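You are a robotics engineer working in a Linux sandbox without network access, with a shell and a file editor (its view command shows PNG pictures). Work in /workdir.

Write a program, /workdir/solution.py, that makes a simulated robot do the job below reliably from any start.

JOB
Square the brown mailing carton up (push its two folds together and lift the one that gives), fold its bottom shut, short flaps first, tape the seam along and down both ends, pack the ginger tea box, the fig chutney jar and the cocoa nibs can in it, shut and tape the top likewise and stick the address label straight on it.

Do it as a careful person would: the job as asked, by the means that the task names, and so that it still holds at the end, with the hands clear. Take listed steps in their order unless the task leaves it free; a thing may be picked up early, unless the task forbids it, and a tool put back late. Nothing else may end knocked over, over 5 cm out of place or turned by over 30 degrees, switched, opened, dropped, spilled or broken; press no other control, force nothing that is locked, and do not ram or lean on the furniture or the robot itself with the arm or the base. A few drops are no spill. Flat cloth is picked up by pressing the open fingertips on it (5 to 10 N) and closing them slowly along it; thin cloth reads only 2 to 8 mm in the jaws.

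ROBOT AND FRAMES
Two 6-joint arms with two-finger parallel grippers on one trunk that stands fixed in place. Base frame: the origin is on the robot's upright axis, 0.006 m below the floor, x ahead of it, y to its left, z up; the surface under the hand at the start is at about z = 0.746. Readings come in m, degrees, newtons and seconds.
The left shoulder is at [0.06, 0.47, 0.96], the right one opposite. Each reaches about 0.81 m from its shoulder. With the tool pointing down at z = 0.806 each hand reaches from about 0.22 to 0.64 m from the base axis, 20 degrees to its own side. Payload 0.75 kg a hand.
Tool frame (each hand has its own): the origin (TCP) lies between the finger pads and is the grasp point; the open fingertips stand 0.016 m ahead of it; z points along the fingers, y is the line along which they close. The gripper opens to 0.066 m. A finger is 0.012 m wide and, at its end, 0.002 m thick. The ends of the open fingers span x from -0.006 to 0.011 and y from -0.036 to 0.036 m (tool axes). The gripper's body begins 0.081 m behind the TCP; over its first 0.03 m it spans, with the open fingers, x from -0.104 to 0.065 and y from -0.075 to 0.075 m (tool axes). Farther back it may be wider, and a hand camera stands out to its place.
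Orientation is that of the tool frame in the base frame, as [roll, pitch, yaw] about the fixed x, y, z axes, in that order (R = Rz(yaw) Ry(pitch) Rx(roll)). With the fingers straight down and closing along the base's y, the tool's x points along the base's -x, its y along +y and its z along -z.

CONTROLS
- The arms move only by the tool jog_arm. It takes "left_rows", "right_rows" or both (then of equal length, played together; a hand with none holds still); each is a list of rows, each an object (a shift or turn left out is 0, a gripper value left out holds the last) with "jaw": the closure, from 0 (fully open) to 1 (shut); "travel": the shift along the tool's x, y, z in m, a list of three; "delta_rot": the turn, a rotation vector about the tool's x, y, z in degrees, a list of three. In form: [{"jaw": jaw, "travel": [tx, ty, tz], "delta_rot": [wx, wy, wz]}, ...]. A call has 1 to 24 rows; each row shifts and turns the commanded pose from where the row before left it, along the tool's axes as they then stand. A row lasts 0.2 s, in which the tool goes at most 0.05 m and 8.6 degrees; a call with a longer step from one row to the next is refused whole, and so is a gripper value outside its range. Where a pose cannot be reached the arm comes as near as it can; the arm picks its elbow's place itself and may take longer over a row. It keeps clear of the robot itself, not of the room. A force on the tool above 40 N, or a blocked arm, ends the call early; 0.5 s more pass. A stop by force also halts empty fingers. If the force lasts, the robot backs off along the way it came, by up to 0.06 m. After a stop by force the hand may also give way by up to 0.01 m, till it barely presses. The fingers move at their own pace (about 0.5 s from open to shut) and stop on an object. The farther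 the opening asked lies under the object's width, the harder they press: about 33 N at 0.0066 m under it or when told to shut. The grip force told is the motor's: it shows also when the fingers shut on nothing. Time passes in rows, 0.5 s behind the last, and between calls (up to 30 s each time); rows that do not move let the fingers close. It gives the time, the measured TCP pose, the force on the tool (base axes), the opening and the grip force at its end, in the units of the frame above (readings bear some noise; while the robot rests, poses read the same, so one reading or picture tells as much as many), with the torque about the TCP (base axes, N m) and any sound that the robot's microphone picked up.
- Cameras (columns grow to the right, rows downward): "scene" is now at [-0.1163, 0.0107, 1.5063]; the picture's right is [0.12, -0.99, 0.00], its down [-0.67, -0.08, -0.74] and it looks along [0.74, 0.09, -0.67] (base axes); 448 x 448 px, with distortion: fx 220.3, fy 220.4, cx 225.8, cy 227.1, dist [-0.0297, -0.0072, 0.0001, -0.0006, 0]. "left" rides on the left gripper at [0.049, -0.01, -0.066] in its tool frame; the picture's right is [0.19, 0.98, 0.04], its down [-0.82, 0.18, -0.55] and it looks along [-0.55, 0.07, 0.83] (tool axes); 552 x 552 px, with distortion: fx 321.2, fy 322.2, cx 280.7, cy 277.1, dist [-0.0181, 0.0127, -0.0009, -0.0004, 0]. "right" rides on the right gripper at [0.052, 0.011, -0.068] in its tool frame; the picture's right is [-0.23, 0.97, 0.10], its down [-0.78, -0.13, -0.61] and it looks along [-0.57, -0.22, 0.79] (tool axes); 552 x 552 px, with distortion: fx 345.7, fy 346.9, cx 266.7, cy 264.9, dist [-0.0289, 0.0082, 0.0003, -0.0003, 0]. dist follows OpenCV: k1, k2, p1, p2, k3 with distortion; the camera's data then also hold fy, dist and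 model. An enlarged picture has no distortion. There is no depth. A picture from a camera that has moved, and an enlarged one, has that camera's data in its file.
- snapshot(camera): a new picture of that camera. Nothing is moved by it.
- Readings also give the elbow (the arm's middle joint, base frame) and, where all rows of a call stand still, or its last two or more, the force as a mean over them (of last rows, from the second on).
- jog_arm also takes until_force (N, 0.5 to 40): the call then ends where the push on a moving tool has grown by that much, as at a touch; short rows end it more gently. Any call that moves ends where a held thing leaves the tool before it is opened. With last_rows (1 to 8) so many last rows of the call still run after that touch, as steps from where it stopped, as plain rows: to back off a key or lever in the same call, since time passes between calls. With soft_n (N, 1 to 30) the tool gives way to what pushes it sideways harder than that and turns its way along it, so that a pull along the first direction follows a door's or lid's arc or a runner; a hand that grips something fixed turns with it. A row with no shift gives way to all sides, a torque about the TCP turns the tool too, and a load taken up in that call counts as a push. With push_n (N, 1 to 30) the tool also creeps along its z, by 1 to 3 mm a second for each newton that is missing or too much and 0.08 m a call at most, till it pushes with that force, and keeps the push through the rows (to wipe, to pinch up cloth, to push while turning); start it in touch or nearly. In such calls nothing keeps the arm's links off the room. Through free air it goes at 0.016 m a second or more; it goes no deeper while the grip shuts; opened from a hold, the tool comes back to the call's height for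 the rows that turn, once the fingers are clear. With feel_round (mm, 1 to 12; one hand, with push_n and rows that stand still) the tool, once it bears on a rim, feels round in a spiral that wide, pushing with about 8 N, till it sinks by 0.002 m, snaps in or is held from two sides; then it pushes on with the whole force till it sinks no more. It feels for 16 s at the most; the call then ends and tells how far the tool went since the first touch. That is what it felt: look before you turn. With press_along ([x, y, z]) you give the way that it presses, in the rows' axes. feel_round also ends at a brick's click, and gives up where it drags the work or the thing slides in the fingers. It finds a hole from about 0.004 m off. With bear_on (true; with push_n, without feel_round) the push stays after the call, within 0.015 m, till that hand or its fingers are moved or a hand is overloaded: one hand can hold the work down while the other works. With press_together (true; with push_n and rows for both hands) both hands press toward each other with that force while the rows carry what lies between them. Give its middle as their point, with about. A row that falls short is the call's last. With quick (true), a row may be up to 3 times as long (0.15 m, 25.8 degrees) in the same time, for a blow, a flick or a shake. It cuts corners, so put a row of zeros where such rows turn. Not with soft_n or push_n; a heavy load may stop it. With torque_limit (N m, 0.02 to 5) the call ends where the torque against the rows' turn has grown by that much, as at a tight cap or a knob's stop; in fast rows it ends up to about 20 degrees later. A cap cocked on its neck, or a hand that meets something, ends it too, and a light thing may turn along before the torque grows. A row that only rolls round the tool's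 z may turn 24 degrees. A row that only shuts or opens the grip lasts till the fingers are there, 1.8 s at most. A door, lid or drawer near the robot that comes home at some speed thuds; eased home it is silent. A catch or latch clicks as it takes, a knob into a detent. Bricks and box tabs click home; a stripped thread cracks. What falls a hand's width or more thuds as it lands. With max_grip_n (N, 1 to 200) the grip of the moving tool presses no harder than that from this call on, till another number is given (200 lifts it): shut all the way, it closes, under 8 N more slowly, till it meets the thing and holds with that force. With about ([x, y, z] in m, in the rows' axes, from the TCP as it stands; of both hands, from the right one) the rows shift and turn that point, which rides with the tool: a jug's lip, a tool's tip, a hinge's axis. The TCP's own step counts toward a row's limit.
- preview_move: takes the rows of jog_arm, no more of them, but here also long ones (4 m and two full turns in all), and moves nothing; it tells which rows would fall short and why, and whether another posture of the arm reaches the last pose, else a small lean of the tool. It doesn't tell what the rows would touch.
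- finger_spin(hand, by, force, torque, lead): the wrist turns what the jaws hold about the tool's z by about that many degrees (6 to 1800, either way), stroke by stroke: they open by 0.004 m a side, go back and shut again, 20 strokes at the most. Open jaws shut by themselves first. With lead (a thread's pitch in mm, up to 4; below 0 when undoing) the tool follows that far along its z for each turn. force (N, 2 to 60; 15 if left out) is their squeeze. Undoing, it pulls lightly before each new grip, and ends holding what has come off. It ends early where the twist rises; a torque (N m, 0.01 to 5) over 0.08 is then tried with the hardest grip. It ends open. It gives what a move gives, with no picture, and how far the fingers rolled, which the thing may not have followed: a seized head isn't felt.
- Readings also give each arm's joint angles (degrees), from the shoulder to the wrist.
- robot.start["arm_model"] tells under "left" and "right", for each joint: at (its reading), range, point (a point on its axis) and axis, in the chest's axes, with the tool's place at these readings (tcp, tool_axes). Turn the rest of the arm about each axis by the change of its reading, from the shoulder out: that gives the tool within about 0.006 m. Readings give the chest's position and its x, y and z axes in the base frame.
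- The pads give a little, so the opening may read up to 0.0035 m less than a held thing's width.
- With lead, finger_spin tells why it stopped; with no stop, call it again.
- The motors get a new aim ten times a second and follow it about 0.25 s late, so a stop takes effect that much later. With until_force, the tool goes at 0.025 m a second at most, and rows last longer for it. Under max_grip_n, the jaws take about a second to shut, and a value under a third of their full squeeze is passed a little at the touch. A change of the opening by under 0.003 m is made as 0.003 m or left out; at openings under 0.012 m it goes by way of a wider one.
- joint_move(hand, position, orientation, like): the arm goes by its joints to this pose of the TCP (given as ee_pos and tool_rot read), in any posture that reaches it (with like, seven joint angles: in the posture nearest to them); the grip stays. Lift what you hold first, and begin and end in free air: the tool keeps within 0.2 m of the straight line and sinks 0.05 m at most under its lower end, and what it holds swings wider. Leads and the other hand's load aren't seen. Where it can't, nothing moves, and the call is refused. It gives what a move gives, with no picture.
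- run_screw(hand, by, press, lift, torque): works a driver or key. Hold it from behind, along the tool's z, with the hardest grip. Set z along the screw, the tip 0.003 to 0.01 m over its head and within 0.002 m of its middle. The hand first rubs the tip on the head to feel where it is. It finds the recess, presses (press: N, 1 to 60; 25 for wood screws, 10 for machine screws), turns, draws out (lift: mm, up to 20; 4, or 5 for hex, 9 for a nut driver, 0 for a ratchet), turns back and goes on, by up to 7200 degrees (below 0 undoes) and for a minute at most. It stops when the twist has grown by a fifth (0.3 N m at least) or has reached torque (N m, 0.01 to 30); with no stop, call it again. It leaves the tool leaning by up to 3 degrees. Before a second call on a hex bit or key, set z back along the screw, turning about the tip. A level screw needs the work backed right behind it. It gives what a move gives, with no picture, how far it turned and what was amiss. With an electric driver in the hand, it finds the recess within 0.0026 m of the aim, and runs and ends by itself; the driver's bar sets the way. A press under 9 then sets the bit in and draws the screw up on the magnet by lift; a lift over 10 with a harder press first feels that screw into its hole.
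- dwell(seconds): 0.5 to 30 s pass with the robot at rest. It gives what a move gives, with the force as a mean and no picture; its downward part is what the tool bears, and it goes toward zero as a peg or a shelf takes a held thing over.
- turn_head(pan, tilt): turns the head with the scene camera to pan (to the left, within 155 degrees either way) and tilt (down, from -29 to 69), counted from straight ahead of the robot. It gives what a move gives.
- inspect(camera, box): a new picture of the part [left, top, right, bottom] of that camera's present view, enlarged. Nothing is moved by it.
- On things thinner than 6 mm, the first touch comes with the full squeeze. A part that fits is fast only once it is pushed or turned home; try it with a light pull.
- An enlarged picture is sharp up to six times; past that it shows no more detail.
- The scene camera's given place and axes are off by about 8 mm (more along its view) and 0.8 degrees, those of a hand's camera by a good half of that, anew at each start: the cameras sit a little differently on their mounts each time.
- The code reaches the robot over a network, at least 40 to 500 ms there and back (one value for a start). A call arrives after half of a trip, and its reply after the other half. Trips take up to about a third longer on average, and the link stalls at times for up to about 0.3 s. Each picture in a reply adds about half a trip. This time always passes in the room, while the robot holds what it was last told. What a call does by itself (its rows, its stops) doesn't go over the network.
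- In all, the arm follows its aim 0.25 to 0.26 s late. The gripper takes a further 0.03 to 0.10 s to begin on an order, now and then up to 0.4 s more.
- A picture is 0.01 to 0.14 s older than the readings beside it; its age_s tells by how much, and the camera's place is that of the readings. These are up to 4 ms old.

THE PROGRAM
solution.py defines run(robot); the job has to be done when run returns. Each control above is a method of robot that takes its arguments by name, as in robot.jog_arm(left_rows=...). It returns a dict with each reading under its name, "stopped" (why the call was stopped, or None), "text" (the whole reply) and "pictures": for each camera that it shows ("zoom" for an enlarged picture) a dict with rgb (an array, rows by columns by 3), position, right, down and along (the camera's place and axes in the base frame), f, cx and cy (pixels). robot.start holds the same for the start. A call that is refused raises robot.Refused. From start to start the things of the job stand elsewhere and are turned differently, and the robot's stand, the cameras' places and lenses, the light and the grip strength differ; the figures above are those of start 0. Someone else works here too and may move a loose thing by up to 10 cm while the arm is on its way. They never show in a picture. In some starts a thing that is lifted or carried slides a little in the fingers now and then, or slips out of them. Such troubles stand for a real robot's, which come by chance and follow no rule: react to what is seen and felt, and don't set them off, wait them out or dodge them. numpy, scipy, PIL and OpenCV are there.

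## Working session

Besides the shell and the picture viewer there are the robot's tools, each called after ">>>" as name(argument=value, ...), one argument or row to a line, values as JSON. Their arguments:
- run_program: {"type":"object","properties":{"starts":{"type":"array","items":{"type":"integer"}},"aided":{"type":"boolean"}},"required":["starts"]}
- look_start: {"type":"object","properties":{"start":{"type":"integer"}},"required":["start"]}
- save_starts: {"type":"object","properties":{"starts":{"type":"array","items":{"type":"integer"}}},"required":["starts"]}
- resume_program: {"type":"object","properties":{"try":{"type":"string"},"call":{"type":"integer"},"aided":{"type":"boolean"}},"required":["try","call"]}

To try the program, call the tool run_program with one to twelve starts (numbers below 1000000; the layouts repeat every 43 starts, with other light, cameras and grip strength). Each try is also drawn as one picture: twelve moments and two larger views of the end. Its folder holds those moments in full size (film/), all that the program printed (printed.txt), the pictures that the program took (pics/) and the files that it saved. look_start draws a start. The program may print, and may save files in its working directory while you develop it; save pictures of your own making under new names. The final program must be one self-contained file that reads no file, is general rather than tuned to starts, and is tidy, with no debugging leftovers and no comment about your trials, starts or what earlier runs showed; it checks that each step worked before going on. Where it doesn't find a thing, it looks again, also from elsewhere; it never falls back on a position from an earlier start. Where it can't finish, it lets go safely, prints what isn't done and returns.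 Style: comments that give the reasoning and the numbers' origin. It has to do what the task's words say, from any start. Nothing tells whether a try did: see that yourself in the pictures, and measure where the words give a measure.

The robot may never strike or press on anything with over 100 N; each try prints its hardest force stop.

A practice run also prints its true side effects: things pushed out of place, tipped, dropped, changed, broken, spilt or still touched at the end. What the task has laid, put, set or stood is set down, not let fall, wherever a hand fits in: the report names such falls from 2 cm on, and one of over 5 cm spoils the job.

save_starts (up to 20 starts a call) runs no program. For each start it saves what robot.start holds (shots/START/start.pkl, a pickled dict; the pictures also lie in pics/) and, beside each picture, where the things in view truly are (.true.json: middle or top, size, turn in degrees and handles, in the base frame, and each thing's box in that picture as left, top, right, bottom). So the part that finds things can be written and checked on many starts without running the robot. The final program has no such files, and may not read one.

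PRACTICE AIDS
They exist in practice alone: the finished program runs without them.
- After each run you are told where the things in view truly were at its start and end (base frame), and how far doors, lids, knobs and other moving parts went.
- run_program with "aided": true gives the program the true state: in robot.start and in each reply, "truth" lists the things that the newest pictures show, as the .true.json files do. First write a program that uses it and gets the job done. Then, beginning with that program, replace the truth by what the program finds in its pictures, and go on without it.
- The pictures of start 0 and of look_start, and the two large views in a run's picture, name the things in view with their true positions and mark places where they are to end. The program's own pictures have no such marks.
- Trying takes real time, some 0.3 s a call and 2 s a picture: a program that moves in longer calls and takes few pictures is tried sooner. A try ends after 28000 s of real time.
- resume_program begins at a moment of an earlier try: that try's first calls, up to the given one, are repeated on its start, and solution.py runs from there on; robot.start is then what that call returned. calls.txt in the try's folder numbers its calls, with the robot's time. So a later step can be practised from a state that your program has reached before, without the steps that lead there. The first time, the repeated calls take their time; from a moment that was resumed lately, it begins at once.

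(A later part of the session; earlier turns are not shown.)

```bash
cd /workdir && cat src/6_scene.py src/8_plan.py
```

```text
# ---------------------------------------------------------------------------- finding things

# Postures in which each hand's camera looks at the middle of the table from 0.2 to 0.3 m, with
# all joints as different as can be, so that their errors can be told apart.
LOOKOUTS = {
    'left': [(-57, 7, 101, 32, 52, 117), (-70, 1, 145, 93, 48, -5), (-61, 8, 112, -37, 36, -45),
             (-35, -20, 144, -68, 30, -71), (-56, 6, 123, -148, -24, -148),
             (2, 6, 137, 120, -72, -153), (-34, 7, 104, 143, -52, 63)],
    'right': [(-22, 7, 134, 59, 81, 11), (-1, 2, 116, 11, 58, -134), (-31, -12, 143, -122, -35, -96),
              (40, 8, 98, -154, -64, -80), (55, -3, 145, -117, 34, -4),
              (40, -20, 143, -18, 53, 81), (49, 7, 107, 148, -80, 137)]}
# High up and to the side, where an arm hides nothing from the scene camera.
PARKS = {'left': (.3, .47, 1.06), 'right': (.25, -.65, 1.08)}
# An outline that is really there lies on edges for this share of its length; for the smaller one
# where it hardly stands out from the table. Misplaced ones reach up to 0.55.
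SURE, FAINT = .66, .6


class Scene:
    """What is where on the table, as the cameras show it."""

    def __init__(self, rig):
        self.rig = rig
        self.table, self.seat, self.top = .742, Pose(), None     # until they are calibrated
        self.whole = None
        self.carton = self.gun = self.feeder = self.leaflet = None
        self.goods = []
        # Until the things are found, keep above anything as tall as the goods, and out of the
        # far middle of the table, where a leaflet stands up.
        self.unknown = [block(Pose(), (.1, -1.2, .5), (1.3, .8, .83)),
                        block(Pose(), (.55, -.7, .7), (1, .12, 1.02))]

    def blocks(self, *but):
        things = [self.carton, self.gun, self.feeder, self.leaflet, *self.goods]
        return self.unknown or [part for thing in things if thing not in but for part in thing.blocks()]

    def travel(self, arm, posture, width=None, but=()):
        top = block(Pose(), (0, -1.5, 0), (1.5, 1.5, self.table))
        self.rig.travel(arm, posture, [top, *BODY, *self.blocks(*but)], width)

    def park(self, arm):
        self.travel(arm, arm.solve([Pose(PARKS[arm.side], tool(0, 0))], 1)[0][0])

    def zoom(self, points):
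        """The part of the scene camera's view that holds the points, enlarged six times at most."""
        pixels = self.whole.project(np.reshape(points, (-1, 3)))
        size = len(self.whole.rgb)
        half = np.clip(np.ptp(pixels, axis=0).max() / 2 + 7, size / 12, size / 2)
        middle = np.clip((pixels.min(0) + pixels.max(0)) / 2, half, size - half)
        box = np.rint([*middle - half, *middle + half]).astype(int).tolist()
        view = View(self.rig.call('inspect', camera='scene', box=box)['pictures']['zoom'])
        view.camera = view.camera @ self.seat
        for arm in self.rig.arms:
            middles, radii = arm.balls(arm.read + arm.offset, load=NOTHING)
            view.hide(BODY, middles[0], radii)
        return view

    def hand_view(self, arm):
        view = View(self.rig.call('inspect', camera=arm.side, box=[16, 16, 536, 536])['pictures']['zoom'])
        view.camera = arm.camera(view.camera, arm.read)
        middles, radii = arm.balls(arm.read + arm.offset, load=NOTHING)
        view.hide((), middles[0], radii)
        return view

    def thirds(self):
        """The table within the arms' reach, in three overlapping parts: frame and picture of each."""
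        frames = [Pose((.44, y, self.table)) for y in (.12, -.22, -.58)]
        return [(frame, self.zoom(frame @ lattice((-.24, .26), (-.23, .23), (0,)))) for frame in frames]

    def tour(self):
        """A shot from each lookout."""
        shots = []
        for arm in self.rig.arms:
            for posture in LOOKOUTS[arm.side]:
                self.travel(arm, vec(*posture))
                shots.append((self.hand_view(arm), arm, arm.read))
            self.park(arm)
        return shots

    def outline(self, thing, frame, reach, turned):
        yaw = {'yaw': turned} if thing.turned else {}
        return Outline(thing.model, frame, x=reach, y=reach, **yaw, **thing.sizes)

    def look(self, thing, frame, reach=.02, turned=8, arm=None):
        """How a thing is seen near `frame`, by the scene camera or by that of an arm."""
        outline = self.outline(thing, frame, reach, turned)
        return outline.fit([self.hand_view(arm) if arm else self.zoom(outline.extent)])

    def peek(self, thing, frame):
        """The same, seen from 0.33 m by the camera of a free hand that reaches there."""
        ways = [[Pose(frame.p, tool(yaw, tilt)) @ Pose((.13, 0, -.21))] for tilt in (0, 20) for yaw in range(0, 360, 45)]
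        for arm in self.rig.arms:
            choice = arm.choose(ways, BODY + self.blocks(), self.rig.other(arm), width=WIDE)
            if choice.margin > .005 and not len(arm.load):
                self.travel(arm, choice.path[0], WIDE)
                seen = self.look(thing, frame, arm=arm)
                self.park(arm)
                return seen
        return self.look(thing, frame)

    def guesses(self, thing, parts):
        """The likeliest place in each part of the table, the best first."""
        guesses = [self.outline(thing, Pose((*frame.p[:2], thing.pose.p[2]), thing.pose.R), .26,
                                thing.turned).fit([view]) for frame, view in parts]
        return sorted(guesses, key=lambda guess: -guess.quality)

    def search(self, thing, parts):
        """Looks closely at these places, also from elsewhere, till the thing is there."""
        for look, guess in itertools.product([self.look, self.peek], self.guesses(thing, parts)):
            seen = look(thing, guess.pose)
            if seen.quality > SURE:
                thing.seen = seen
                return True
        return False

    def spot(self, thing, arm=None, least=SURE):
        """Looks for a thing where it should be, and failing that, round about."""
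        seen = self.look(thing, thing.pose, arm=arm)
        if seen.quality < SURE:
            seen = self.look(thing, self.look(thing, thing.pose, .13, 40).pose)
        if seen.quality >= least:
            thing.seen = seen
        return seen.quality >= least

    def find(self, thing, arm=None):
        """The same, and then once more with the arms out of the way, all over the table."""
        if not self.spot(thing, arm):
            for each in self.rig.arms:
                self.park(each)
            if not self.spot(thing, least=FAINT) and not self.search(thing, self.thirds()):
                raise Trouble(f'the {thing.name} is not to be seen as it should be')

    def on_table(self, points):
        """How far the outermost point lies within the part of the table that is known."""
        return min(cv2.pointPolygonTest(self.top, point[:2].tolist(), True) for point in points)

    def survey(self):
        """Calibrates cameras and arms, and finds the things."""
        for arm in self.rig.arms:
            self.rig.anchor(arm)
            self.park(arm)
        self.rig.call('turn_head', pan=-15, tilt=52)
        self.whole = View(self.rig.call('snapshot', camera='scene')['pictures']['scene'])
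        parts = self.thirds()
        self.carton = Thing('carton', flat_carton, flat_room, standing(Z * self.table, -90), 50)
        self.carton.seen = max((self.look(self.carton, guess.pose) for guess in self.guesses(self.carton, parts)),
                               key=lambda seen: seen.quality)
        x, y, _ = (self.carton.pose.inverse() @ np.dstack([GROUND, 0 * GROUND[..., 0]])).transpose(2, 0, 1)
        relief = ramp(x, (-END, WIDTH - END, WIDTH + END), (.0075, .0128, .0128), 0, 0) * (abs(y) < TUBE)
        shots = [(view, None, None) for _, view in parts] + self.tour()
        self.table, self.seat, self.top = calibrate(shots, self.rig.arms, self.table, relief, self.rig.dice)

        facing = standing(Z * self.table, -90)
        self.carton.seen.pose = facing
        self.gun = Thing('tape gun', tape_gun, gun_room, facing.shifted(Z * GUN_HALF), 180)
        self.feeder = Thing('label feeder', feeder, feeder_room, facing, 80)
        self.leaflet = Thing('leaflet', leaflet, leaflet_room, Pose(facing.p), 30)
        self.goods = [
            Thing('ginger tea box', tea_box, goods_room, facing, 90,
                  length=(.075, .098), width=(.038, .052), height=(.052, .07)),
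            Thing('cocoa nibs can', can, goods_room, facing, None, width=(.046, .062), height=(.062, .084)),
            Thing('fig chutney jar', jar, goods_room, facing, None, width=(.05, .054), height=(.064, .068))]
        parts = self.thirds()
        for thing in (self.carton, self.gun, self.feeder, self.leaflet, *self.goods):
            if not self.search(thing, parts) and not self.search(thing, self.thirds()):
                raise Trouble(f'the {thing.name} is nowhere to be seen')
        self.unknown = []
        self.widen_table()

    def widen_table(self):
        """The calibration has seen the table's front part; adds the rest, up to its side edges."""
        outline = Outline(table_sides, self.leaflet.pose, y=.15, yaw=14)
        seen = outline.fit([self.zoom(outline.extent)])
        if seen.quality > SURE:
            front = ((self.top[:, 0] - seen.pose.p[:2]) @ seen.pose.R[:2, 0]).min()
            corners = seen.pose @ lattice((front + .05, .1), (.02 - TABLE_HALF, TABLE_HALF - .02), (0,))
            self.top = cv2.convexHull(np.float32(np.vstack([self.top[:, 0], corners[:, :2]])))
# -------------------------------------------------------------------- choosing where to work

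def points_in(blocks):
    return np.vstack([pose @ lattice(*[np.linspace(-h, h, 2 + int(h / .017)) for h in half])
                      for pose, half in blocks])


def gap_to(blocks, balls):
    return (distance_to(blocks, balls[:, :3]) - balls[:, 3]).min(initial=1)


def swept_by(arm, path, *bulk):
    middles, radii = arm.balls(path, *bulk)
    return np.vstack([np.column_stack([posture, radii]) for posture in middles])


def in_way(thing, balls):
    return gap_to(thing.blocks(), balls) < .008


def apart(a, b):
    """How far two places are from each other; a turn counts like the way of the carton's end."""
    return norm(a.p - b.p) + END * np.radians(abs(wrapped(a.yaw - b.yaw)))


def best_spot(scene, spots, cost, foot, shapes, needs, enough):
    """The spot for the carton with the most room and reach to spare, less its cost.

    Given in the spot's frame, the points `foot` have to be on the table and the blocks `shapes`
    have to be free; each of `needs` is an arm, the ways of which it has to manage one, its jaws'
    width and its load. Loose things in the way only count against a spot, as they can be moved.
    Gives the pose, its margin, and the balls that carton and arms take up near the table.
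    """
    loose = {scene.gun: .014, **{good: .0015 for good in scene.goods}}
    fixed, body = scene.blocks(scene.carton, *loose), points_in(shapes)
    best = SimpleNamespace(score=-1, margin=-1)
    for spot in sorted(spots, key=cost):
        least, points = max(best.score + cost(spot), -.002), spot @ body
        if least >= enough:
            break
        margin = min(enough, scene.on_table(spot @ foot) + .01, distance_to(fixed, points).min() + .01,
                     distance_to(BODY, points[body[:, 2] > .02]).min(initial=1))
        balls = [np.column_stack([points, np.zeros(len(points))])]
        for arm, ways, width, load in needs:
            if margin > least:
                choice = arm.choose(spot @ ways, BODY + fixed, enough=enough, width=width, load=load)
                margin = min(margin, choice.margin)
                balls.append(swept_by(arm, choice.path, width, load))
        if margin > least:
            balls = np.vstack(balls)
            balls = balls[balls[:, 2] - balls[:, 3] < scene.table + .11]
            score = margin - cost(spot) - sum(bother for thing, bother in loose.items() if in_way(thing, balls))
            if score > best.score:
                best = SimpleNamespace(pose=spot, score=score, margin=margin, balls=balls)
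    if best.margin < -.002:
        raise Trouble('there is no spot with room enough to work on the carton')
    return best


def rolling_needs(arms, start, roll, end, part=slice(None)):
    return [(arm, [way[part] for way in ways], width, NOTHING)
            for arm, ways, width in zip(arms, rolling(start @ roll[0], end @ roll[1], roll[2]), (WIDE, 0))]


def working_spot(scene):
    """Where the standing carton is folded, taped, turned over, packed and labelled. The tape gun
    leaves the least choice: it needs the seam some 0.17 m to the left of the right shoulder."""
    left, right = arms = scene.rig.arms
    grasp, needs = SAGGED, []
    for rim in (BOTTOM_UP, UPRIGHT):
        needs += [(right, [sum(taping(rim, grasp).values(), [])], .022, carried(GUN_BALLS, grasp)),
                  (left, cornering(rim), 0, NOTHING), (left, straddling(rim), WIDE, NOTHING)]
        needs += [(arm, ways, WIDE, NOTHING) for arm, ways in zip(arms * 2, folding(rim))]
    needs += rolling_needs(arms, Pose(), STAND_UP, Pose(), slice(-5, None))
    needs += rolling_needs(arms, Pose(), LAY_DOWN, ON_ITS_SIDE) + rolling_needs(arms, ON_ITS_SIDE, SET_UPRIGHT, Pose())
    needs += [(right, [packing(good.name, packing_grasps(good)[0])], WIDE, NOTHING) for good in scene.goods]
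    needs += [(left, [labelling(PINCHES[0])], 0, NOTHING)]
    spots = [standing((x, y, scene.table), yaw) for x, y, yaw in
             lattice(np.arange(.32, .47, .015), np.arange(-.32, -.1, .015), range(-96, -60, 4))]
    # The gun may be laid aside for a time, but in the end it needs its own place again.
    right_end = lattice((END,), (-SIDE, 0, SIDE), (.03,))
    spots = [spot for spot in spots if distance_to(scene.gun.blocks(), spot @ right_end).min() > .03]
    peels = [swept_by(left, left.choose([scene.feeder.pose @ way], BODY).path, 0, NOTHING)
             for pinch in PINCHES for way in peeling(pinch)]

    @functools.cache
    def crowding(spot):
        """By how much the carton would be in the way of the hand that takes the label."""
        carton = [block(spot, (-END, -SIDE, 0), (END, SIDE, UPRIGHT + 2 * CARD))]
        return max(0, .006 - max(gap_to(carton, balls) for balls in peels))

    return best_spot(scene, spots, crowding, lattice((-END, END), (-SIDE, SIDE), (0,)),
                     [block(Pose(), (-END, -SIDE - .02, 0), (END, TUBE - .015, .18))], needs, AMPLE)


def dragging(x, angles=((90, 0), (180, 0), (0, 0))):
    """Ways to press on the flat carton, which is 0.008 m thick at its left fold and 0.012 m
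    from its first crease on."""
    hands = [touching((x, 0, ramp(x, (-.08, .04), (.008, .012))), tool(*hand), HEEL, -6 * Z) for hand in angles]
    return [[above(pose, .09), pose] for pose in hands]


def flat_spot(scene, turns, shapes, needs):
    """The best spot among those to which the flat carton can slide straight, with one of `turns`."""
    here, flat = scene.carton.pose, flat_room(None)
    fixed, body = scene.feeder.blocks() + scene.leaflet.blocks(), points_in(flat)

    def swept(spot):
        return np.vstack([pose @ body for pose in here.toward(spot, (0, .33, .66, 1))])

    def cost(spot):
        return 0 if spot is here else .005 + .03 * apart(spot, here)

    least = min(.006, distance_to(fixed, here @ body).min() - .001)
    spots = [standing(here.p + (x, y, 0), here.yaw + yaw)
             for x, y, yaw in lattice(np.arange(-.12, .1, .015), np.arange(-.09, .22, .015), turns)]
    spots = [here] + [spot for spot in spots if distance_to(fixed, swept(spot)).min() > least]
    best = best_spot(scene, spots, cost, lattice((-END, END + .05), (-WALL / 2, WALL / 2), (0,)), flat + shapes, needs, .013)
    best.balls = np.vstack([best.balls, np.pad(swept(best.pose), ((0, 0), (0, 1)))])
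    return best


def opening_spot(scene):
    """Where the flat carton can be squared up, and then be taken between the hands."""
    arms = scene.rig.arms
    needs = [(arm, [way], WIDE, NOTHING) for arm, way in zip(arms, opening())]
    needs += rolling_needs(arms, Pose(X * .015), STAND_UP, Pose(), slice(4))
    return flat_spot(scene, np.arange(-104, -75, 7) - scene.carton.pose.yaw,
                     [block(Pose(), (-END - .06, -TUBE, .05), (END + WIDTH, TUBE, WIDTH))], needs)


def places_for(scene, good, keep_clear, work):
    """Free places for an article, outside the balls `keep_clear` and a finger's room from the other
    goods. Those come first from which the right hand can pack it into a carton at `work`."""
    right, others = scene.rig.right, scene.blocks(good)
    goods = [part for other in scene.goods if other is not good for part in other.blocks()]
    carton = [block(work, (-END, -SIDE, 0), (END, SIDE, UPRIGHT + FLAP))]
    radius = norm(good.blocks()[0][1][:2]) if good.turned else good.seen.width / 2
    ranked = []
    for point in lattice(np.arange(.24, .66, .02), np.arange(-.6, .4, .02), (scene.table,)):
        column = point + np.outer((0, .03, .06), Z)
        place = standing(point, atan2(*(point - right.shoulder.p)[1::-1]))
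        if (scene.on_table([point]) > .03 and distance_to(BODY + others, column).min() > radius + .02
                and distance_to(goods, column).min() > radius + .04 and gap_to(good.blocks(place), keep_clear) > .02):
            far = norm(point - right.shoulder.p)
            margin = -1 if far > .72 else right.choose(place @ descents(packing_grasps(good)), width=WIDE, load=NOTHING,
                                                       blocks=BODY + carton + scene.blocks(good, scene.carton)).margin
            ranked.append((.001 * far - np.clip(margin, .003, .015), place))
    ranked.sort(key=lambda entry: entry[0])
    return [place @ standing(ZERO, yaw) for _, place in ranked for yaw in range(0, 360, 180 if good.turned else 60)]


def place_for_gun(scene, keep_clear):
    """The nearest free place for the tape gun, outside the balls `keep_clear`."""
    gun, others = scene.gun, BODY + scene.blocks(scene.gun)
    body, foot = points_in(gun_room(None)), np.array([ROLL, ROLLER, HANDLE])
    places = [standing(gun.pose.p + (x, y, 0), gun.pose.yaw + yaw)
              for x, y, yaw in lattice(np.arange(-.2, .21, .025), np.arange(-.25, .11, .025), range(-180, 180, 20))]
    for place in sorted(places, key=lambda place: apart(place, gun.pose)):
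        if (scene.on_table(place @ foot) > .005 and distance_to(others, place @ body).min() > .02
                and gap_to(gun.blocks(place), keep_clear) > .018
                and scene.rig.right.choose(place @ gun_ways(), others, width=WIDE).margin > .008):
            return place
    raise Trouble('there is no free place for the tape gun')
```

```bash
cd /workdir && cat src/2_arms.py; cat tools/lg.py tools/lgf.py; cat dev/go.py
```

```text
# -------------------------------------------------------------------------------------- arms

# The chain of the arm model: the upper arm is cranked, and the three wrist axes meet in a point.
UPPER_ARM, CRANK, FOREARM, HAND = .3058, 11.24, .3, .1998
JOINT_LOW = vec(-175, -104, 2, -175, -105, -175)
JOINT_HIGH = vec(175, 70, 160, 175, 126, 175)
# How the soft joints lag behind their motors' aim: stiffness (N m / rad), the angle that
# friction holds back, and per m of lever of the arm's own weight, the droop and further friction.
STIFFNESS = vec(150, 265, 227, 78, 37, 10)
FRICTION = vec(.19, .25, .46, .24, .26, .2)
DROOP, DRAG = vec(0, 2, 1.25, 5, 3, 0), vec(0, 1.4, 0, 0, 0, 0)

# The fingers end in an edge along the tool's x: its middle, and its corners on the hand's slim
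# and bulky sides. Then the back of a shut finger, 0.02 m from its end.
TIP, HEEL, TOE = vec(.003, 0, .016), vec(.009, 0, .016), vec(-.003, 0, .016)
KNUCKLE = vec(.005, .011, -.004)
WIDE, AMPLE = .066, .02
NOTHING = np.zeros((0, 4))
# The hand as balls (x, y, z, radius): the rail, the camera, the housing on the bulky side with
# its bracket, the motor. Then one finger, with y counted outwards from its pad.
HAND_BALLS = np.array([(.002, y, -.086, .027) for y in (-.055, -.028, 0, .028, .055)] + [
    (.052, 0, -.08, .022), (-.09, 0, -.118, .035), (-.045, 0, -.12, .025),
    (0, 0, -.125, .036), (0, 0, -.165, .04), (0, 0, -.2, .045)])
FINGER_BALLS = np.array([(.003, .002, .011, .005), (.003, .005, -.004, .01),
                         (.003, .009, -.025, .016), (.002, .01, -.052, .026)])
# The robot's own plate, and the foot of each arm on it.
BODY = [block(Pose(), (-.2, -.61, .75), (.182, .61, .835))] + [
    block(Pose((.06, y, .8)), (-half, -half, 0), (half, half, height))
    for y in (.47, -.47) for half, height in ((.075, .12), (.055, .19))]


class Arm:
    """One arm: its kinematics, its bulk and what its motors were last told."""

    def __init__(self, side):
        self.side = side
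        sign = 1 if side == 'left' else -1
        self.mirror = vec(-sign, 1, 1, -sign, 1, -sign)
        self.told = Pose((.06, .47 * sign, .96))
        self.shoulder = self.told       # how the arm truly stands, from the calibration
        self.offset = np.zeros(6)       # true angles less the readings, likewise
        self.seat = Pose()              # how its camera sits, likewise
        self.read = np.zeros(6)         # the last readings
        self.motors = np.zeros(6)       # the angles that the motors aim at
        self.q = np.zeros(6)            # the true angles that this is meant to give
        self.slide = np.zeros(6)        # which way each joint last moved, -1 to 1
        self.push = ZERO
        self.width = WIDE               # the jaws' opening as read
        self.hold()

    def hold(self, balls=NOTHING, weight=0, middle=ZERO, point=TIP, give=0):
        """Notes what the hand carries (tool frame), the point with which it then pushes, and how
        far a push twists it between the jaws (rad / N m); the other way round it wedges tight."""
        self.load, self.weight, self.middle, self.point, self.give = balls, weight, middle, point, give

    def links(self, q):
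        """Elbow, wrist, the tool's axes and the six joint axes, for one posture or many."""
        waist = self.shoulder.R @ turn('z', q[..., 0])
        elbow = self.shoulder.p + waist @ turn('y', q[..., 1] + CRANK) @ Z * UPPER_ARM
        fore = waist @ turn('y', q[..., 1] + q[..., 2]) @ turn('z', q[..., 3])
        R = fore @ turn('y', q[..., 4]) @ turn('z', q[..., 5])
        axes = np.stack([waist @ Z, waist @ Y, waist @ Y, fore @ Z, fore @ Y, R @ Z], -2)
        return elbow, elbow + fore @ Z * FOREARM, R, axes

    def pose_at(self, q):
        _, wrist, R, _ = self.links(q)
        return Pose(wrist + R @ Z * HAND, R)

    @property
    def aim(self):
        """Where the hand is meant to be."""
        return self.pose_at(self.q).shifted(ZERO, self.push)

    @property
    def pose(self):
        """Where the hand is."""
        return self.pose_at(self.read + self.offset)

    def as_told(self, q):
        """The pose that the robot itself takes these angles to give."""
        return self.told @ self.shoulder.inverse() @ self.pose_at(q)

    def camera(self, told, read):
        """Where the hand's camera truly was, from its told place at these readings."""
        return self.pose_at(read + self.offset) @ self.as_told(read).inverse() @ told @ self.seat

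    def travel_left(self, q):
        motors = q - self.offset
        return np.minimum(motors - JOINT_LOW, JOINT_HIGH - motors).min(-1)

    def solve(self, poses, bend):
        """The postures along a way, elbow up and with the wrist bent to the side `bend` (1 or -1).
        With them, how far the way keeps from a stretched arm, a joint's end and a straight wrist
        (where two joints whirl), on the scale of a clearance: 2 mm for a degree."""
        R = self.shoulder.R.T @ np.array([pose.R for pose in poses])
        x, y, z = (self.shoulder.inverse() @ np.array([pose.p for pose in poses]) - R[..., 2] * HAND).T
        span = np.sqrt(x * x + y * y + z * z)
        slope, waist = atan2(np.hypot(x, y), z), atan2(y, x)
        upper, lower = (np.degrees(np.arccos(np.clip((a * a + span * span - b * b) / (2 * a * span), -1, 1)))
                        for a, b in ((UPPER_ARM, FOREARM), (FOREARM, UPPER_ARM)))
        W = turn('y', -slope - lower) @ turn('z', -waist) @ R
        q = np.column_stack([waist, slope - upper - CRANK, upper + lower + CRANK,
                             atan2(bend * W[:, 1, 2], bend * W[:, 0, 2]),
                             bend * atan2(np.hypot(W[:, 0, 2], W[:, 1, 2]), W[:, 2, 2]),
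                             atan2(bend * W[:, 2, 1], -bend * W[:, 2, 0])])
        leap = np.abs(np.diff(q, axis=0)).max(initial=0)
        angle = min(self.travel_left(q).min() - 2, np.abs(q[:, 4]).min() - 4, 130 - leap)
        return q, min(.002 * angle, .595 - span.max())

    def balls(self, q, width=None, load=None):
        """Middles and radii of the balls round the load, fingers, hand, forearm and upper arm."""
        elbow, wrist, R, _ = self.links(np.atleast_2d(q))
        finger = FINGER_BALLS + vec(0, (self.width if width is None else width) / 2, 0, 0)
        hand = np.vstack([self.load if load is None else load,
                          finger, finger * vec(1, -1, 1, 1), HAND_BALLS])
        along = np.linspace(.2, 1, 5)[:, None]
        middles = [wrist[:, None] + (hand[:, :3] + Z * HAND) @ R.transpose(0, 2, 1),
                   wrist[:, None] + (elbow - wrist)[:, None] * along,
                   elbow[:, None] + (self.shoulder.p - elbow)[:, None] * along[:3]]
        return np.concatenate(middles, 1), np.r_[hand[:, 3], np.full(8, .045)]

    def clearance(self, q, blocks, other=None, **bulk):
        """For each posture, the gap to the blocks, to the other arm and to its own links."""
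        middles, radii = self.balls(q, **bulk)
        # The last eleven balls are the wrist and the links: four adjoin the hand, and one the foot.
        gap = (distance_to(blocks, middles) - radii)[:, :-1].min(1)
        pairs = [(middles[:, :-11], radii[:-11], middles[:, -7:], radii[-7:] - .01)]
        if other:
            pairs.append((middles, radii, *other.balls(other.q)))
        for a, ra, b, rb in pairs:
            apart = np.sqrt(((a[:, :, None] - b[:, None]) ** 2).sum(-1)) - ra[:, None] - rb
            gap = np.minimum(gap, apart.min((1, 2)))
        return gap

    def choose(self, ways, blocks, other=None, enough=AMPLE, **bulk):
        """Of several ways (lists of poses) the first with enough to spare in reach and room, or else
        the one with the most: its margin, the way and its postures."""
        best = None
        for way in ways:
            options = [self.solve(way, bend) for bend in (1, -1)]
            for path, margin in sorted(options, key=lambda option: np.abs(option[0][0] - self.q).max()):
                if best is None or margin > best.margin:
                    margin = min(margin, self.clearance(path, blocks, other, **bulk).min(), AMPLE)
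                    if best is None or margin > best.margin:
                        best = SimpleNamespace(margin=margin, way=way, path=path)
            if best.margin >= enough:
                break
        return best

    def lag(self, q, push):
        """By how much the joints rest short of their motors' aim."""
        elbow, wrist, R, axes = self.links(q)
        origins = np.array([self.shoulder.p, self.shoulder.p, elbow, wrist, wrist, wrist])
        pushing, bearing = (np.cross(axes, wrist + R @ (Z * HAND + point) - origins) @ force
                            for point, force in ((self.point, push), (self.middle, Z * self.weight)))
        flex = (pushing + bearing) / STIFFNESS + vec(0, 0, 0, 0, 0, self.give * max(pushing[5], 0))
        lever = (np.outer([1.6, 1.6, 0, 0, 0, 0], elbow - self.shoulder.p)
                 + np.outer([1.2, 1.2, 1.2, 0, 0, 0], wrist - elbow) + R @ Z * .05)
        lever = np.cross(axes, lever) @ Z
        return np.degrees(flex) + DROOP * lever + (FRICTION + DRAG * abs(lever)) * self.slide

    def lead(self, q, push):
        """Notes the next posture and gives the motors' aim that makes up for the joints' lag."""
        # Friction takes its full value within a tenth of a degree.
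        self.slide = np.clip(self.slide + 10 * (q - self.q), -1, 1)
        self.q, self.push = q, push
        return q - self.offset + self.lag(q, push)

    def row(self, motors):
        """The jog_arm row that takes the commanded pose on to these angles."""
        step = self.pose_at(self.motors).inverse() @ self.pose_at(motors)
        self.motors = motors
        return {'travel': step.p.tolist(), 'delta_rot': twist_of(step.R).tolist()}

    def rows_between(self, a, b):
        """How many rows a step takes, a little under jog_arm's 0.05 m and 8.6 degrees each."""
        step = self.pose_at(a).inverse() @ self.pose_at(b)
        return max(norm(step.p) / .045, norm(twist_of(step.R)) / 7.8, np.abs(b - a).max() / 9)

    def restart(self):
        """After a stop, the robot commands the pose that it has measured."""
        self.motors, self.q = self.read, self.read + self.offset
        self.slide, self.push = np.zeros(6), ZERO


class Rig:
    """Moves the two arms."""

    def __init__(self, robot):
        self.robot = robot
        self.arms = self.left, self.right = Arm('left'), Arm('right')
        self.sounds = ''
        self.dice = np.random.default_rng(0)
        self.note(robot.start)
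        for arm in self.arms:
            arm.restart()

    def other(self, arm):
        return self.right if arm is self.left else self.left

    def note(self, reply):
        for arm in self.arms:
            if arm.side + '_joint angles' in reply:
                arm.read = np.delete(reply[arm.side + '_joint angles'], 2) * arm.mirror
                arm.width = reply[arm.side + '_grip_width']
        self.sounds += ''.join(line for line in reply['text'].splitlines() if 'heard' in line)
        return reply

    def call(self, control, **arguments):
        try:
            return self.note(getattr(self.robot, control)(**arguments))
        except self.robot.Refused as refusal:
            raise Trouble(f'{control} was refused: {refusal}') from None

    def anchor(self, arm):
        """Rows are relative; a joint_move on the spot makes the commanded pose a known one."""
        arm.restart()
        arm.motors = arm.lead(arm.q, ZERO)
        pose = arm.as_told(arm.motors)
        self.call('joint_move', hand=arm.side, position=pose.p.tolist(),
                  orientation=Rotation.from_matrix(pose.R).as_euler('xyz', degrees=True).tolist(),
                  like=np.insert(arm.motors * arm.mirror, 2, 0).tolist())

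    def play(self, paths, width=None, **options):
        """Plays {arm: [(posture, push), ...]} together, an entry a row where the limits allow."""
        rows = {arm: [] for arm in paths}
        for entries in zip(*paths.values()):
            legs = [(arm, arm.motors, arm.lead(*entry)) for arm, entry in zip(paths, entries)]
            parts = 1 + int(max(arm.rows_between(a, b) for arm, a, b in legs))
            for arm, a, b in legs:
                rows[arm] += [arm.row(a + (b - a) * (k + 1) / parts) for k in range(parts)]
        if width is not None:
            for arm in paths:
                rows[arm][0]['jaw'] = float(np.clip(1 - width / WIDE, 0, 1))
        for first in range(0, max(map(len, rows.values())), 24):
            reply = self.call('jog_arm', **options,
                              **{arm.side + '_rows': rows[arm][first:first + 24] for arm in paths})
            if reply['stopped']:
                for arm in paths:
                    arm.restart()
                raise Trouble(f'a move was stopped: {reply["stopped"]}')
            if 'out of reach' in reply['text']:
                break
        if 'out of reach' in reply['text'] or any(np.abs(arm.read - arm.motors).max() > 25 for arm in paths):
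            for arm in paths:
                self.anchor(arm)
            raise Astray('an arm could not follow its way')

    def trace(self, ways, step=.02, width=None):
        """Takes {arm: [pose, ...]} along straight lines, in step; `step` is the way per row."""
        lines = {arm: [arm.aim] for arm in ways}
        for poses in zip(*ways.values()):
            legs = [(lines[arm][-1], pose) for arm, pose in zip(ways, poses)]
            # A turn counts like the way of a point 0.15 m out; a push grows by 3 N a row at most.
            count = 1 + int(max(max(norm(b.p - a.p) / step, norm(b.push - a.push) / 3,
                                    norm(twist_of(a.R.T @ b.R)) / min(6, 380 * step))
                                for a, b in legs))
            for arm, (a, b) in zip(ways, legs):
                lines[arm] += a.toward(b, np.arange(1, count + 1) / count)
        paths = {}
        for arm, line in lines.items():
            path, margin = arm.solve(line, np.sign(arm.q[4]))
            if margin < -.006:
                raise Trouble(f'the {arm.side} arm cannot reach along its way')
            paths[arm] = [(q, pose.push) for q, pose in zip(path, line)][1:]
        self.play(paths, width)

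    def go(self, arm, *poses, **how):
        self.trace({arm: poses}, **how)

    def both(self, pairs, **how):
        self.trace(dict(zip(self.arms, zip(*pairs))), **how)

    def jaws(self, arm, width, force=200):
        self.play({arm: [(arm.q, arm.push)]}, width, max_grip_n=force)

    def route(self, arm, goal, blocks):
        """A clear path by the joints: straight, or else by way of one raised posture near each end."""
        def line(a, b):
            return np.linspace(a, b, 2 + int(np.abs((b - a) * vec(2, 2, 2, 1, 1, 1)).max() / 5))

        def gaps(path):
            return arm.clearance(path, blocks, self.other(arm))

        # Keep 2.5 cm off everything; near an end that is closer, no closer than that end.
        ends = np.array([arm.q, goal])
        end_gaps = gaps(ends) - .003

        def clear(a, b):
            path = line(a, b)
            from_ends = np.abs(path[:, None] - ends).max(-1)
            return (gaps(path) > np.minimum(.025, (end_gaps + .0007 * from_ends).min(1))).all()

        if clear(*ends):
            return list(ends)
        exits = [[end] for end in ends]
        for spread in (6, 12, 20, 30, 45):
            for end, found in zip(ends, exits):
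                for _ in range(10):
                    via = end + spread * (self.dice.normal(size=6) * vec(1, .5, .7, 1, 1, 1)
                                          - vec(0, 1, 0, 0, 0, 0))
                    if arm.travel_left(via) > 5 and via[2] > 25 and via[1] > -50 and clear(end, via):
                        found.append(via)
            ways = sorted(([arm.q, a, b, goal] for a, b in itertools.product(*exits)),
                          key=lambda way: norm(np.diff(way, axis=0), axis=1).sum())
            for way in ways[:20] + ways[20::1 + len(ways) // 40]:
                if clear(way[1], way[2]):
                    return way
        raise Trouble(f'the {arm.side} arm finds no clear way')

    def travel(self, arm, goal, blocks, width=None, tries=3):
        """Takes the arm to a posture through free air, easing in and out; slower with a load."""
        corners = self.route(arm, goal, blocks)
        fine = np.vstack([np.linspace(a, b, 8) for a, b in zip(corners, corners[1:])])
        length = np.cumsum([0] + [arm.rows_between(a, b) for a, b in zip(fine, fine[1:])])
        time = np.linspace(0, 1, 3 + int(length[-1] * (2.2 if len(arm.load) else 1.4)))[1:]
        done = (time - np.sin(2 * np.pi * time) / 20) * length[-1]
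        path = np.column_stack([ramp(done, length, joint) for joint in fine.T])
        try:
            self.play({arm: [(q, ZERO) for q in path]}, width)
        except Astray:
            # Where the wrist passes through straight, the robot may lose track; go on from there.
            if tries == 1:
                raise
            self.travel(arm, goal, blocks, width, tries - 1)
#!/usr/bin/env python3
# lg.py run checkpoint first last: the hands' logged places in the carton's frame
import sys; sys.path.insert(0,'/workdir/tools'); from lab import *
import glob
R=sorted(glob.glob('/workdir/runs/%s*'%sys.argv[1]))[-1]; ck=sys.argv[2] if '/' in sys.argv[2] else glob.glob(R+'/ck%02d_*'%int(sys.argv[2]))[0]
job,n,T,k=loads(open(ck,'rb').read()); F=job.scene.carton.pose; Fi=F.inverse(); print(R,F.p,F.yaw)
for n,side,motors,read,slide,push,q,w,force in pickle.load(open(R+'/log.pkl','rb')):
    if int(sys.argv[3])<=n<=int(sys.argv[4]):
        a=getattr(job,side); P=lambda q:Fi@a.pose_at(q+a.offset)
        print(n,side[0],'aim',np.round(1000*(P(q)@a.point),1),'off',np.round(1000*(P(read)@a.point-P(q)@a.point),1),'motors',np.round(1000*(P(motors)@a.point-P(q)@a.point)),'rot',np.round(twist_of(P(read).R@P(q).R.T),1),'push',np.round(Fi.R@push,1),'felt',np.round(-Fi.R@force,1))
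#!/usr/bin/env python3
# lgf.py run x y yaw first last: the hands' logged TOE places in a given frame
import sys; sys.path.insert(0,'/workdir/tools'); from lab import *
import glob
R=sorted(glob.glob('/workdir/runs/%s*'%sys.argv[1]))[-1]; ck=sorted(glob.glob(R+'/ck*'))[0]
job,n,T,k=loads(open(ck,'rb').read()); F=standing((float(sys.argv[2]),float(sys.argv[3]),job.scene.table),float(sys.argv[4])); Fi=F.inverse(); print(R,F.p,F.yaw)
for n,side,motors,read,slide,push,q,w,force in pickle.load(open(R+'/log.pkl','rb')):
    if int(sys.argv[5])<=n<=int(sys.argv[6]):
        a=getattr(job,side); P=lambda q:Fi@a.pose_at(q+a.offset)
        print(n,side[0],'aim',mm(P(q)@TOE),'off',np.round(1000*(P(read)@TOE-P(q)@TOE),1),'motors',mm(P(motors)@TOE-P(q)@TOE),'push',np.round(Fi.R@push,1),'felt',np.round(-Fi.R@force,0), np.round(q))

FITS = []; OUT = []; _print = print; _run = run
def print(*a, **k):
    f = io.StringIO(); _print(*a, **k, file=f); open('log.txt', 'a').write(f.getvalue())
    if VERBOSE or str(a[0]).startswith(('Try', 'Stop', 'The', 'Trace', 'TROUBLE')): _print(*a, **k)
def fp(p): return '(%.3f %.3f %.0f)' % (*p.p[:2], p.yaw)
def carton_truth(robot):
    T = robot.T; c = T['carton']; o = 'true tilt %s yaw %s ' % (c['tilt'], c['yaw'])
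    if 'back wall' in T: o += 'mid %s ' % np.round((vec(*c['centre']) + T['back wall']['centre']) / 2, 3)
    return o + ' '.join('%s=%.0f' % (''.join(w[0] for w in k.split()), t['now']) for k, t in sorted(T.items()) if 'now' in t and t['n'] >= robot.n - 1)
def instrument(robot):
    look, fit, enter = Scene.look, Outline.fit, Job.enter
    def f(s, views):
        r = fit(s, views)
        if s.half[0] < .2 and not _G.get('DRY'):
            for i, v in enumerate(views):
                cv2.imwrite('fit%03d_%s.jpg' % (robot.n, s.model.__name__), drawn(s, v)[..., ::-1]); v.__dict__.pop('edges', 0); v.__dict__.pop('tints', 0)
            if r.quality < .76: FITS.append((robot.n, s.model, s.frame, {k: (m - h, m + h) for k, m, h in zip(s.names, s.middle, s.half)}, views, dict(robot.T)))
        return r
    def l(s, thing, frame, *a, **k):
        r = look(s, thing, frame, *a, **k)
        o = '  %d look %s%s q%.2f %s moved %s %s' % (robot.n, thing.model.__name__, '(hand)' * bool(k.get('arm')), r.quality, fp(r.pose), mm(r.pose.p - frame.p)[:2], ' '.join('%s=%.3g' % (n, getattr(r, n)) for n in thing.sizes if np.ptp(thing.sizes[n])))
        try:
            if thing.name == 'carton': o += '\n        ' + carton_truth(robot)
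            elif thing.name == 'label': t = robot.T['address label']; o += ' true %s %s %s' % (t['centre'], t['yaw'], t['foot_top_z'])
            else: p, y, z = truth_of(robot.T, thing.name); o += ' err %s %.0f %s' % (mm(r.pose.p - p)[:2], wrapped(r.pose.yaw - y, 180) * bool(thing.turned), z or '')
        except KeyError: pass
        print(o); return r
    def e(s, arm, ways, width=None, touched=(), enough=AMPLE):
        c = arm.choose(ways, BODY + s.scene.blocks(*touched), enough=enough, width=width)
        if c.margin < .012 or VERBOSE: print('  %d enter %s %.3f #%d %s %s' % (robot.n, arm.side, c.margin, ways.index(c.way), np.round(c.path[0]), [f.name for f in traceback.extract_stack()][-3:-1]))
        return enter(s, arm, ways, width, touched, enough)
    Scene.look, Outline.fit, Job.enter = l, f, e
    gauge, roll_tape, spot = Job.gauge_gun, Job.roll_tape, best_spot
    def g(s):
        gauge(s); d = SAGGED @ s.grasp.inverse(); print('  %d gauge: roller moved %s lean %.0f | grip %s true %s' % (robot.n, mm(d @ ROLLER - ROLLER), atan2(s.grasp.R[0, 2], -s.grasp.R[2, 2]), robot.last.get('right_finger_force'), gun_truth(s)))
    def rt(s, run, inward, *a, **k):
        try: d = None; d = roll_tape(s, run, inward, *a, **k); return d
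        finally:
            o = ''
            if inward[0] or d is None: s.scene.zoom(s.right.pose.p + .17 * lattice(*[(-1, 1)] * 3) - .1 * Z); o = gun_truth(s)
            print('  %d rolled %s harder %s' % (robot.n, mm(s.scene.carton.pose.inverse() @ (s.right.pose @ s.right.point)), d), o, 'w%.1f' % (1000 * s.right.width))
    def b(scene, *a):
        t = time.process_time(); r = spot(scene, *a); print('  spot %s %.3f %s %.0fs' % (fp(r.pose), r.margin, [g.name[:3] for g in scene.goods + [scene.gun] if in_way(g, r.balls)], time.process_time() - t)); return r
    Job.gauge_gun, Job.roll_tape, _G['best_spot'] = g, rt, b
    grip = Job.grip
    def gr(s, arm, thing, *a):
        print('  %d grip %s off %s' % (robot.n, arm.side, mm(arm.pose.p - arm.aim.p)), end=' ')
        try: grip(s, arm, thing, *a)
        finally: print('width %.1f' % (1000 * arm.width))
    Job.grip = gr
    if _G.get('DRY'): dry_patch(robot)
def dry_patch(robot):
    Scene.spot = lambda s, thing, arm=None, least=0: True
    Outline.fit = lambda s, v: SimpleNamespace(pose=s.frame, quality=float(s.frame.p[1] < -.08), **{k: v for k, v in s.values(0 * s.half).items() if k not in ('x', 'y', 'yaw')})
    Job.grip = lambda s, arm, thing, w, f: s.rig.jaws(arm, w, f)
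    strip = Job.lay_strip; Job.lay_strip = lambda s: strip(s) or True
    see, count = Job.see_flaps, itertools.count()
    def sf(s): r = see(s); r.near = r.far = 50 * bool(next(count) % 3); return r
    Job.see_flaps = sf
    jaws = Rig.jaws; Rig.jaws = lambda s, arm, w, *a: jaws(s, arm, max(w, arm.width) if len(arm.load) else w, *a); _G['TRIES'] = 1
def run(robot):
    global traceback; import traceback, zlib
    robot = Spy(robot); first = 0
    if 'STATE' in _G: job, robot.n, robot.T, first = loads(zlib.decompress(base64.b64decode(STATE)), robot)
    else: job = Job(robot)
    if _G.get('DRY'):
        if not first:
            job.scene = loads(open('/tmp/scene%s.pkl' % robot._r.st, 'rb').read(), robot); job.rig = job.scene.rig; job.left, job.right = job.rig.arms; first = 1; job.scene.widen_table()
        for a in job.rig.arms: robot._r.q[a.side] = a.motors; robot._r.cmd[a.side] = a.as_told(a.motors); robot._r.w[a.side] = a.width
    instrument(robot)
    if 'before' in _G: before(job, robot)
    def traced(step):
        try: step()
        except Trouble as e: print('TROUBLE n=%d %s: %s' % (robot.n, ' '.join(f.name for f in traceback.extract_tb(e.__traceback__)[1:] if len(f.name) > 2), e)); raise
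    k = name = None
    try:
        for k, (name, step) in list(enumerate(job.stages()))[first:LAST + 1]:
            print('== %d %s n=%d t=%.0f' % (k, name, robot.n, robot.t)); job.persist(lambda: traced(step), TRIES)
            open('ck%02d_%d.pkl' % (k + 1, robot.n), 'wb').write(dumps((job, robot.n, robot.T, k + 1)))
        if 'extra' in _G: extra(job, robot)
        print('The end')
    except Trouble as e: print('Stopped in', k, name)
    except Exception: print(traceback.format_exc())
    open('fits.pkl', 'wb').write(dumps(FITS)); pickle.dump(LOG, open('log.pkl', 'wb'))
LAST = 99; TRIES = 4; VERBOSE = 'STATE' in _G
```

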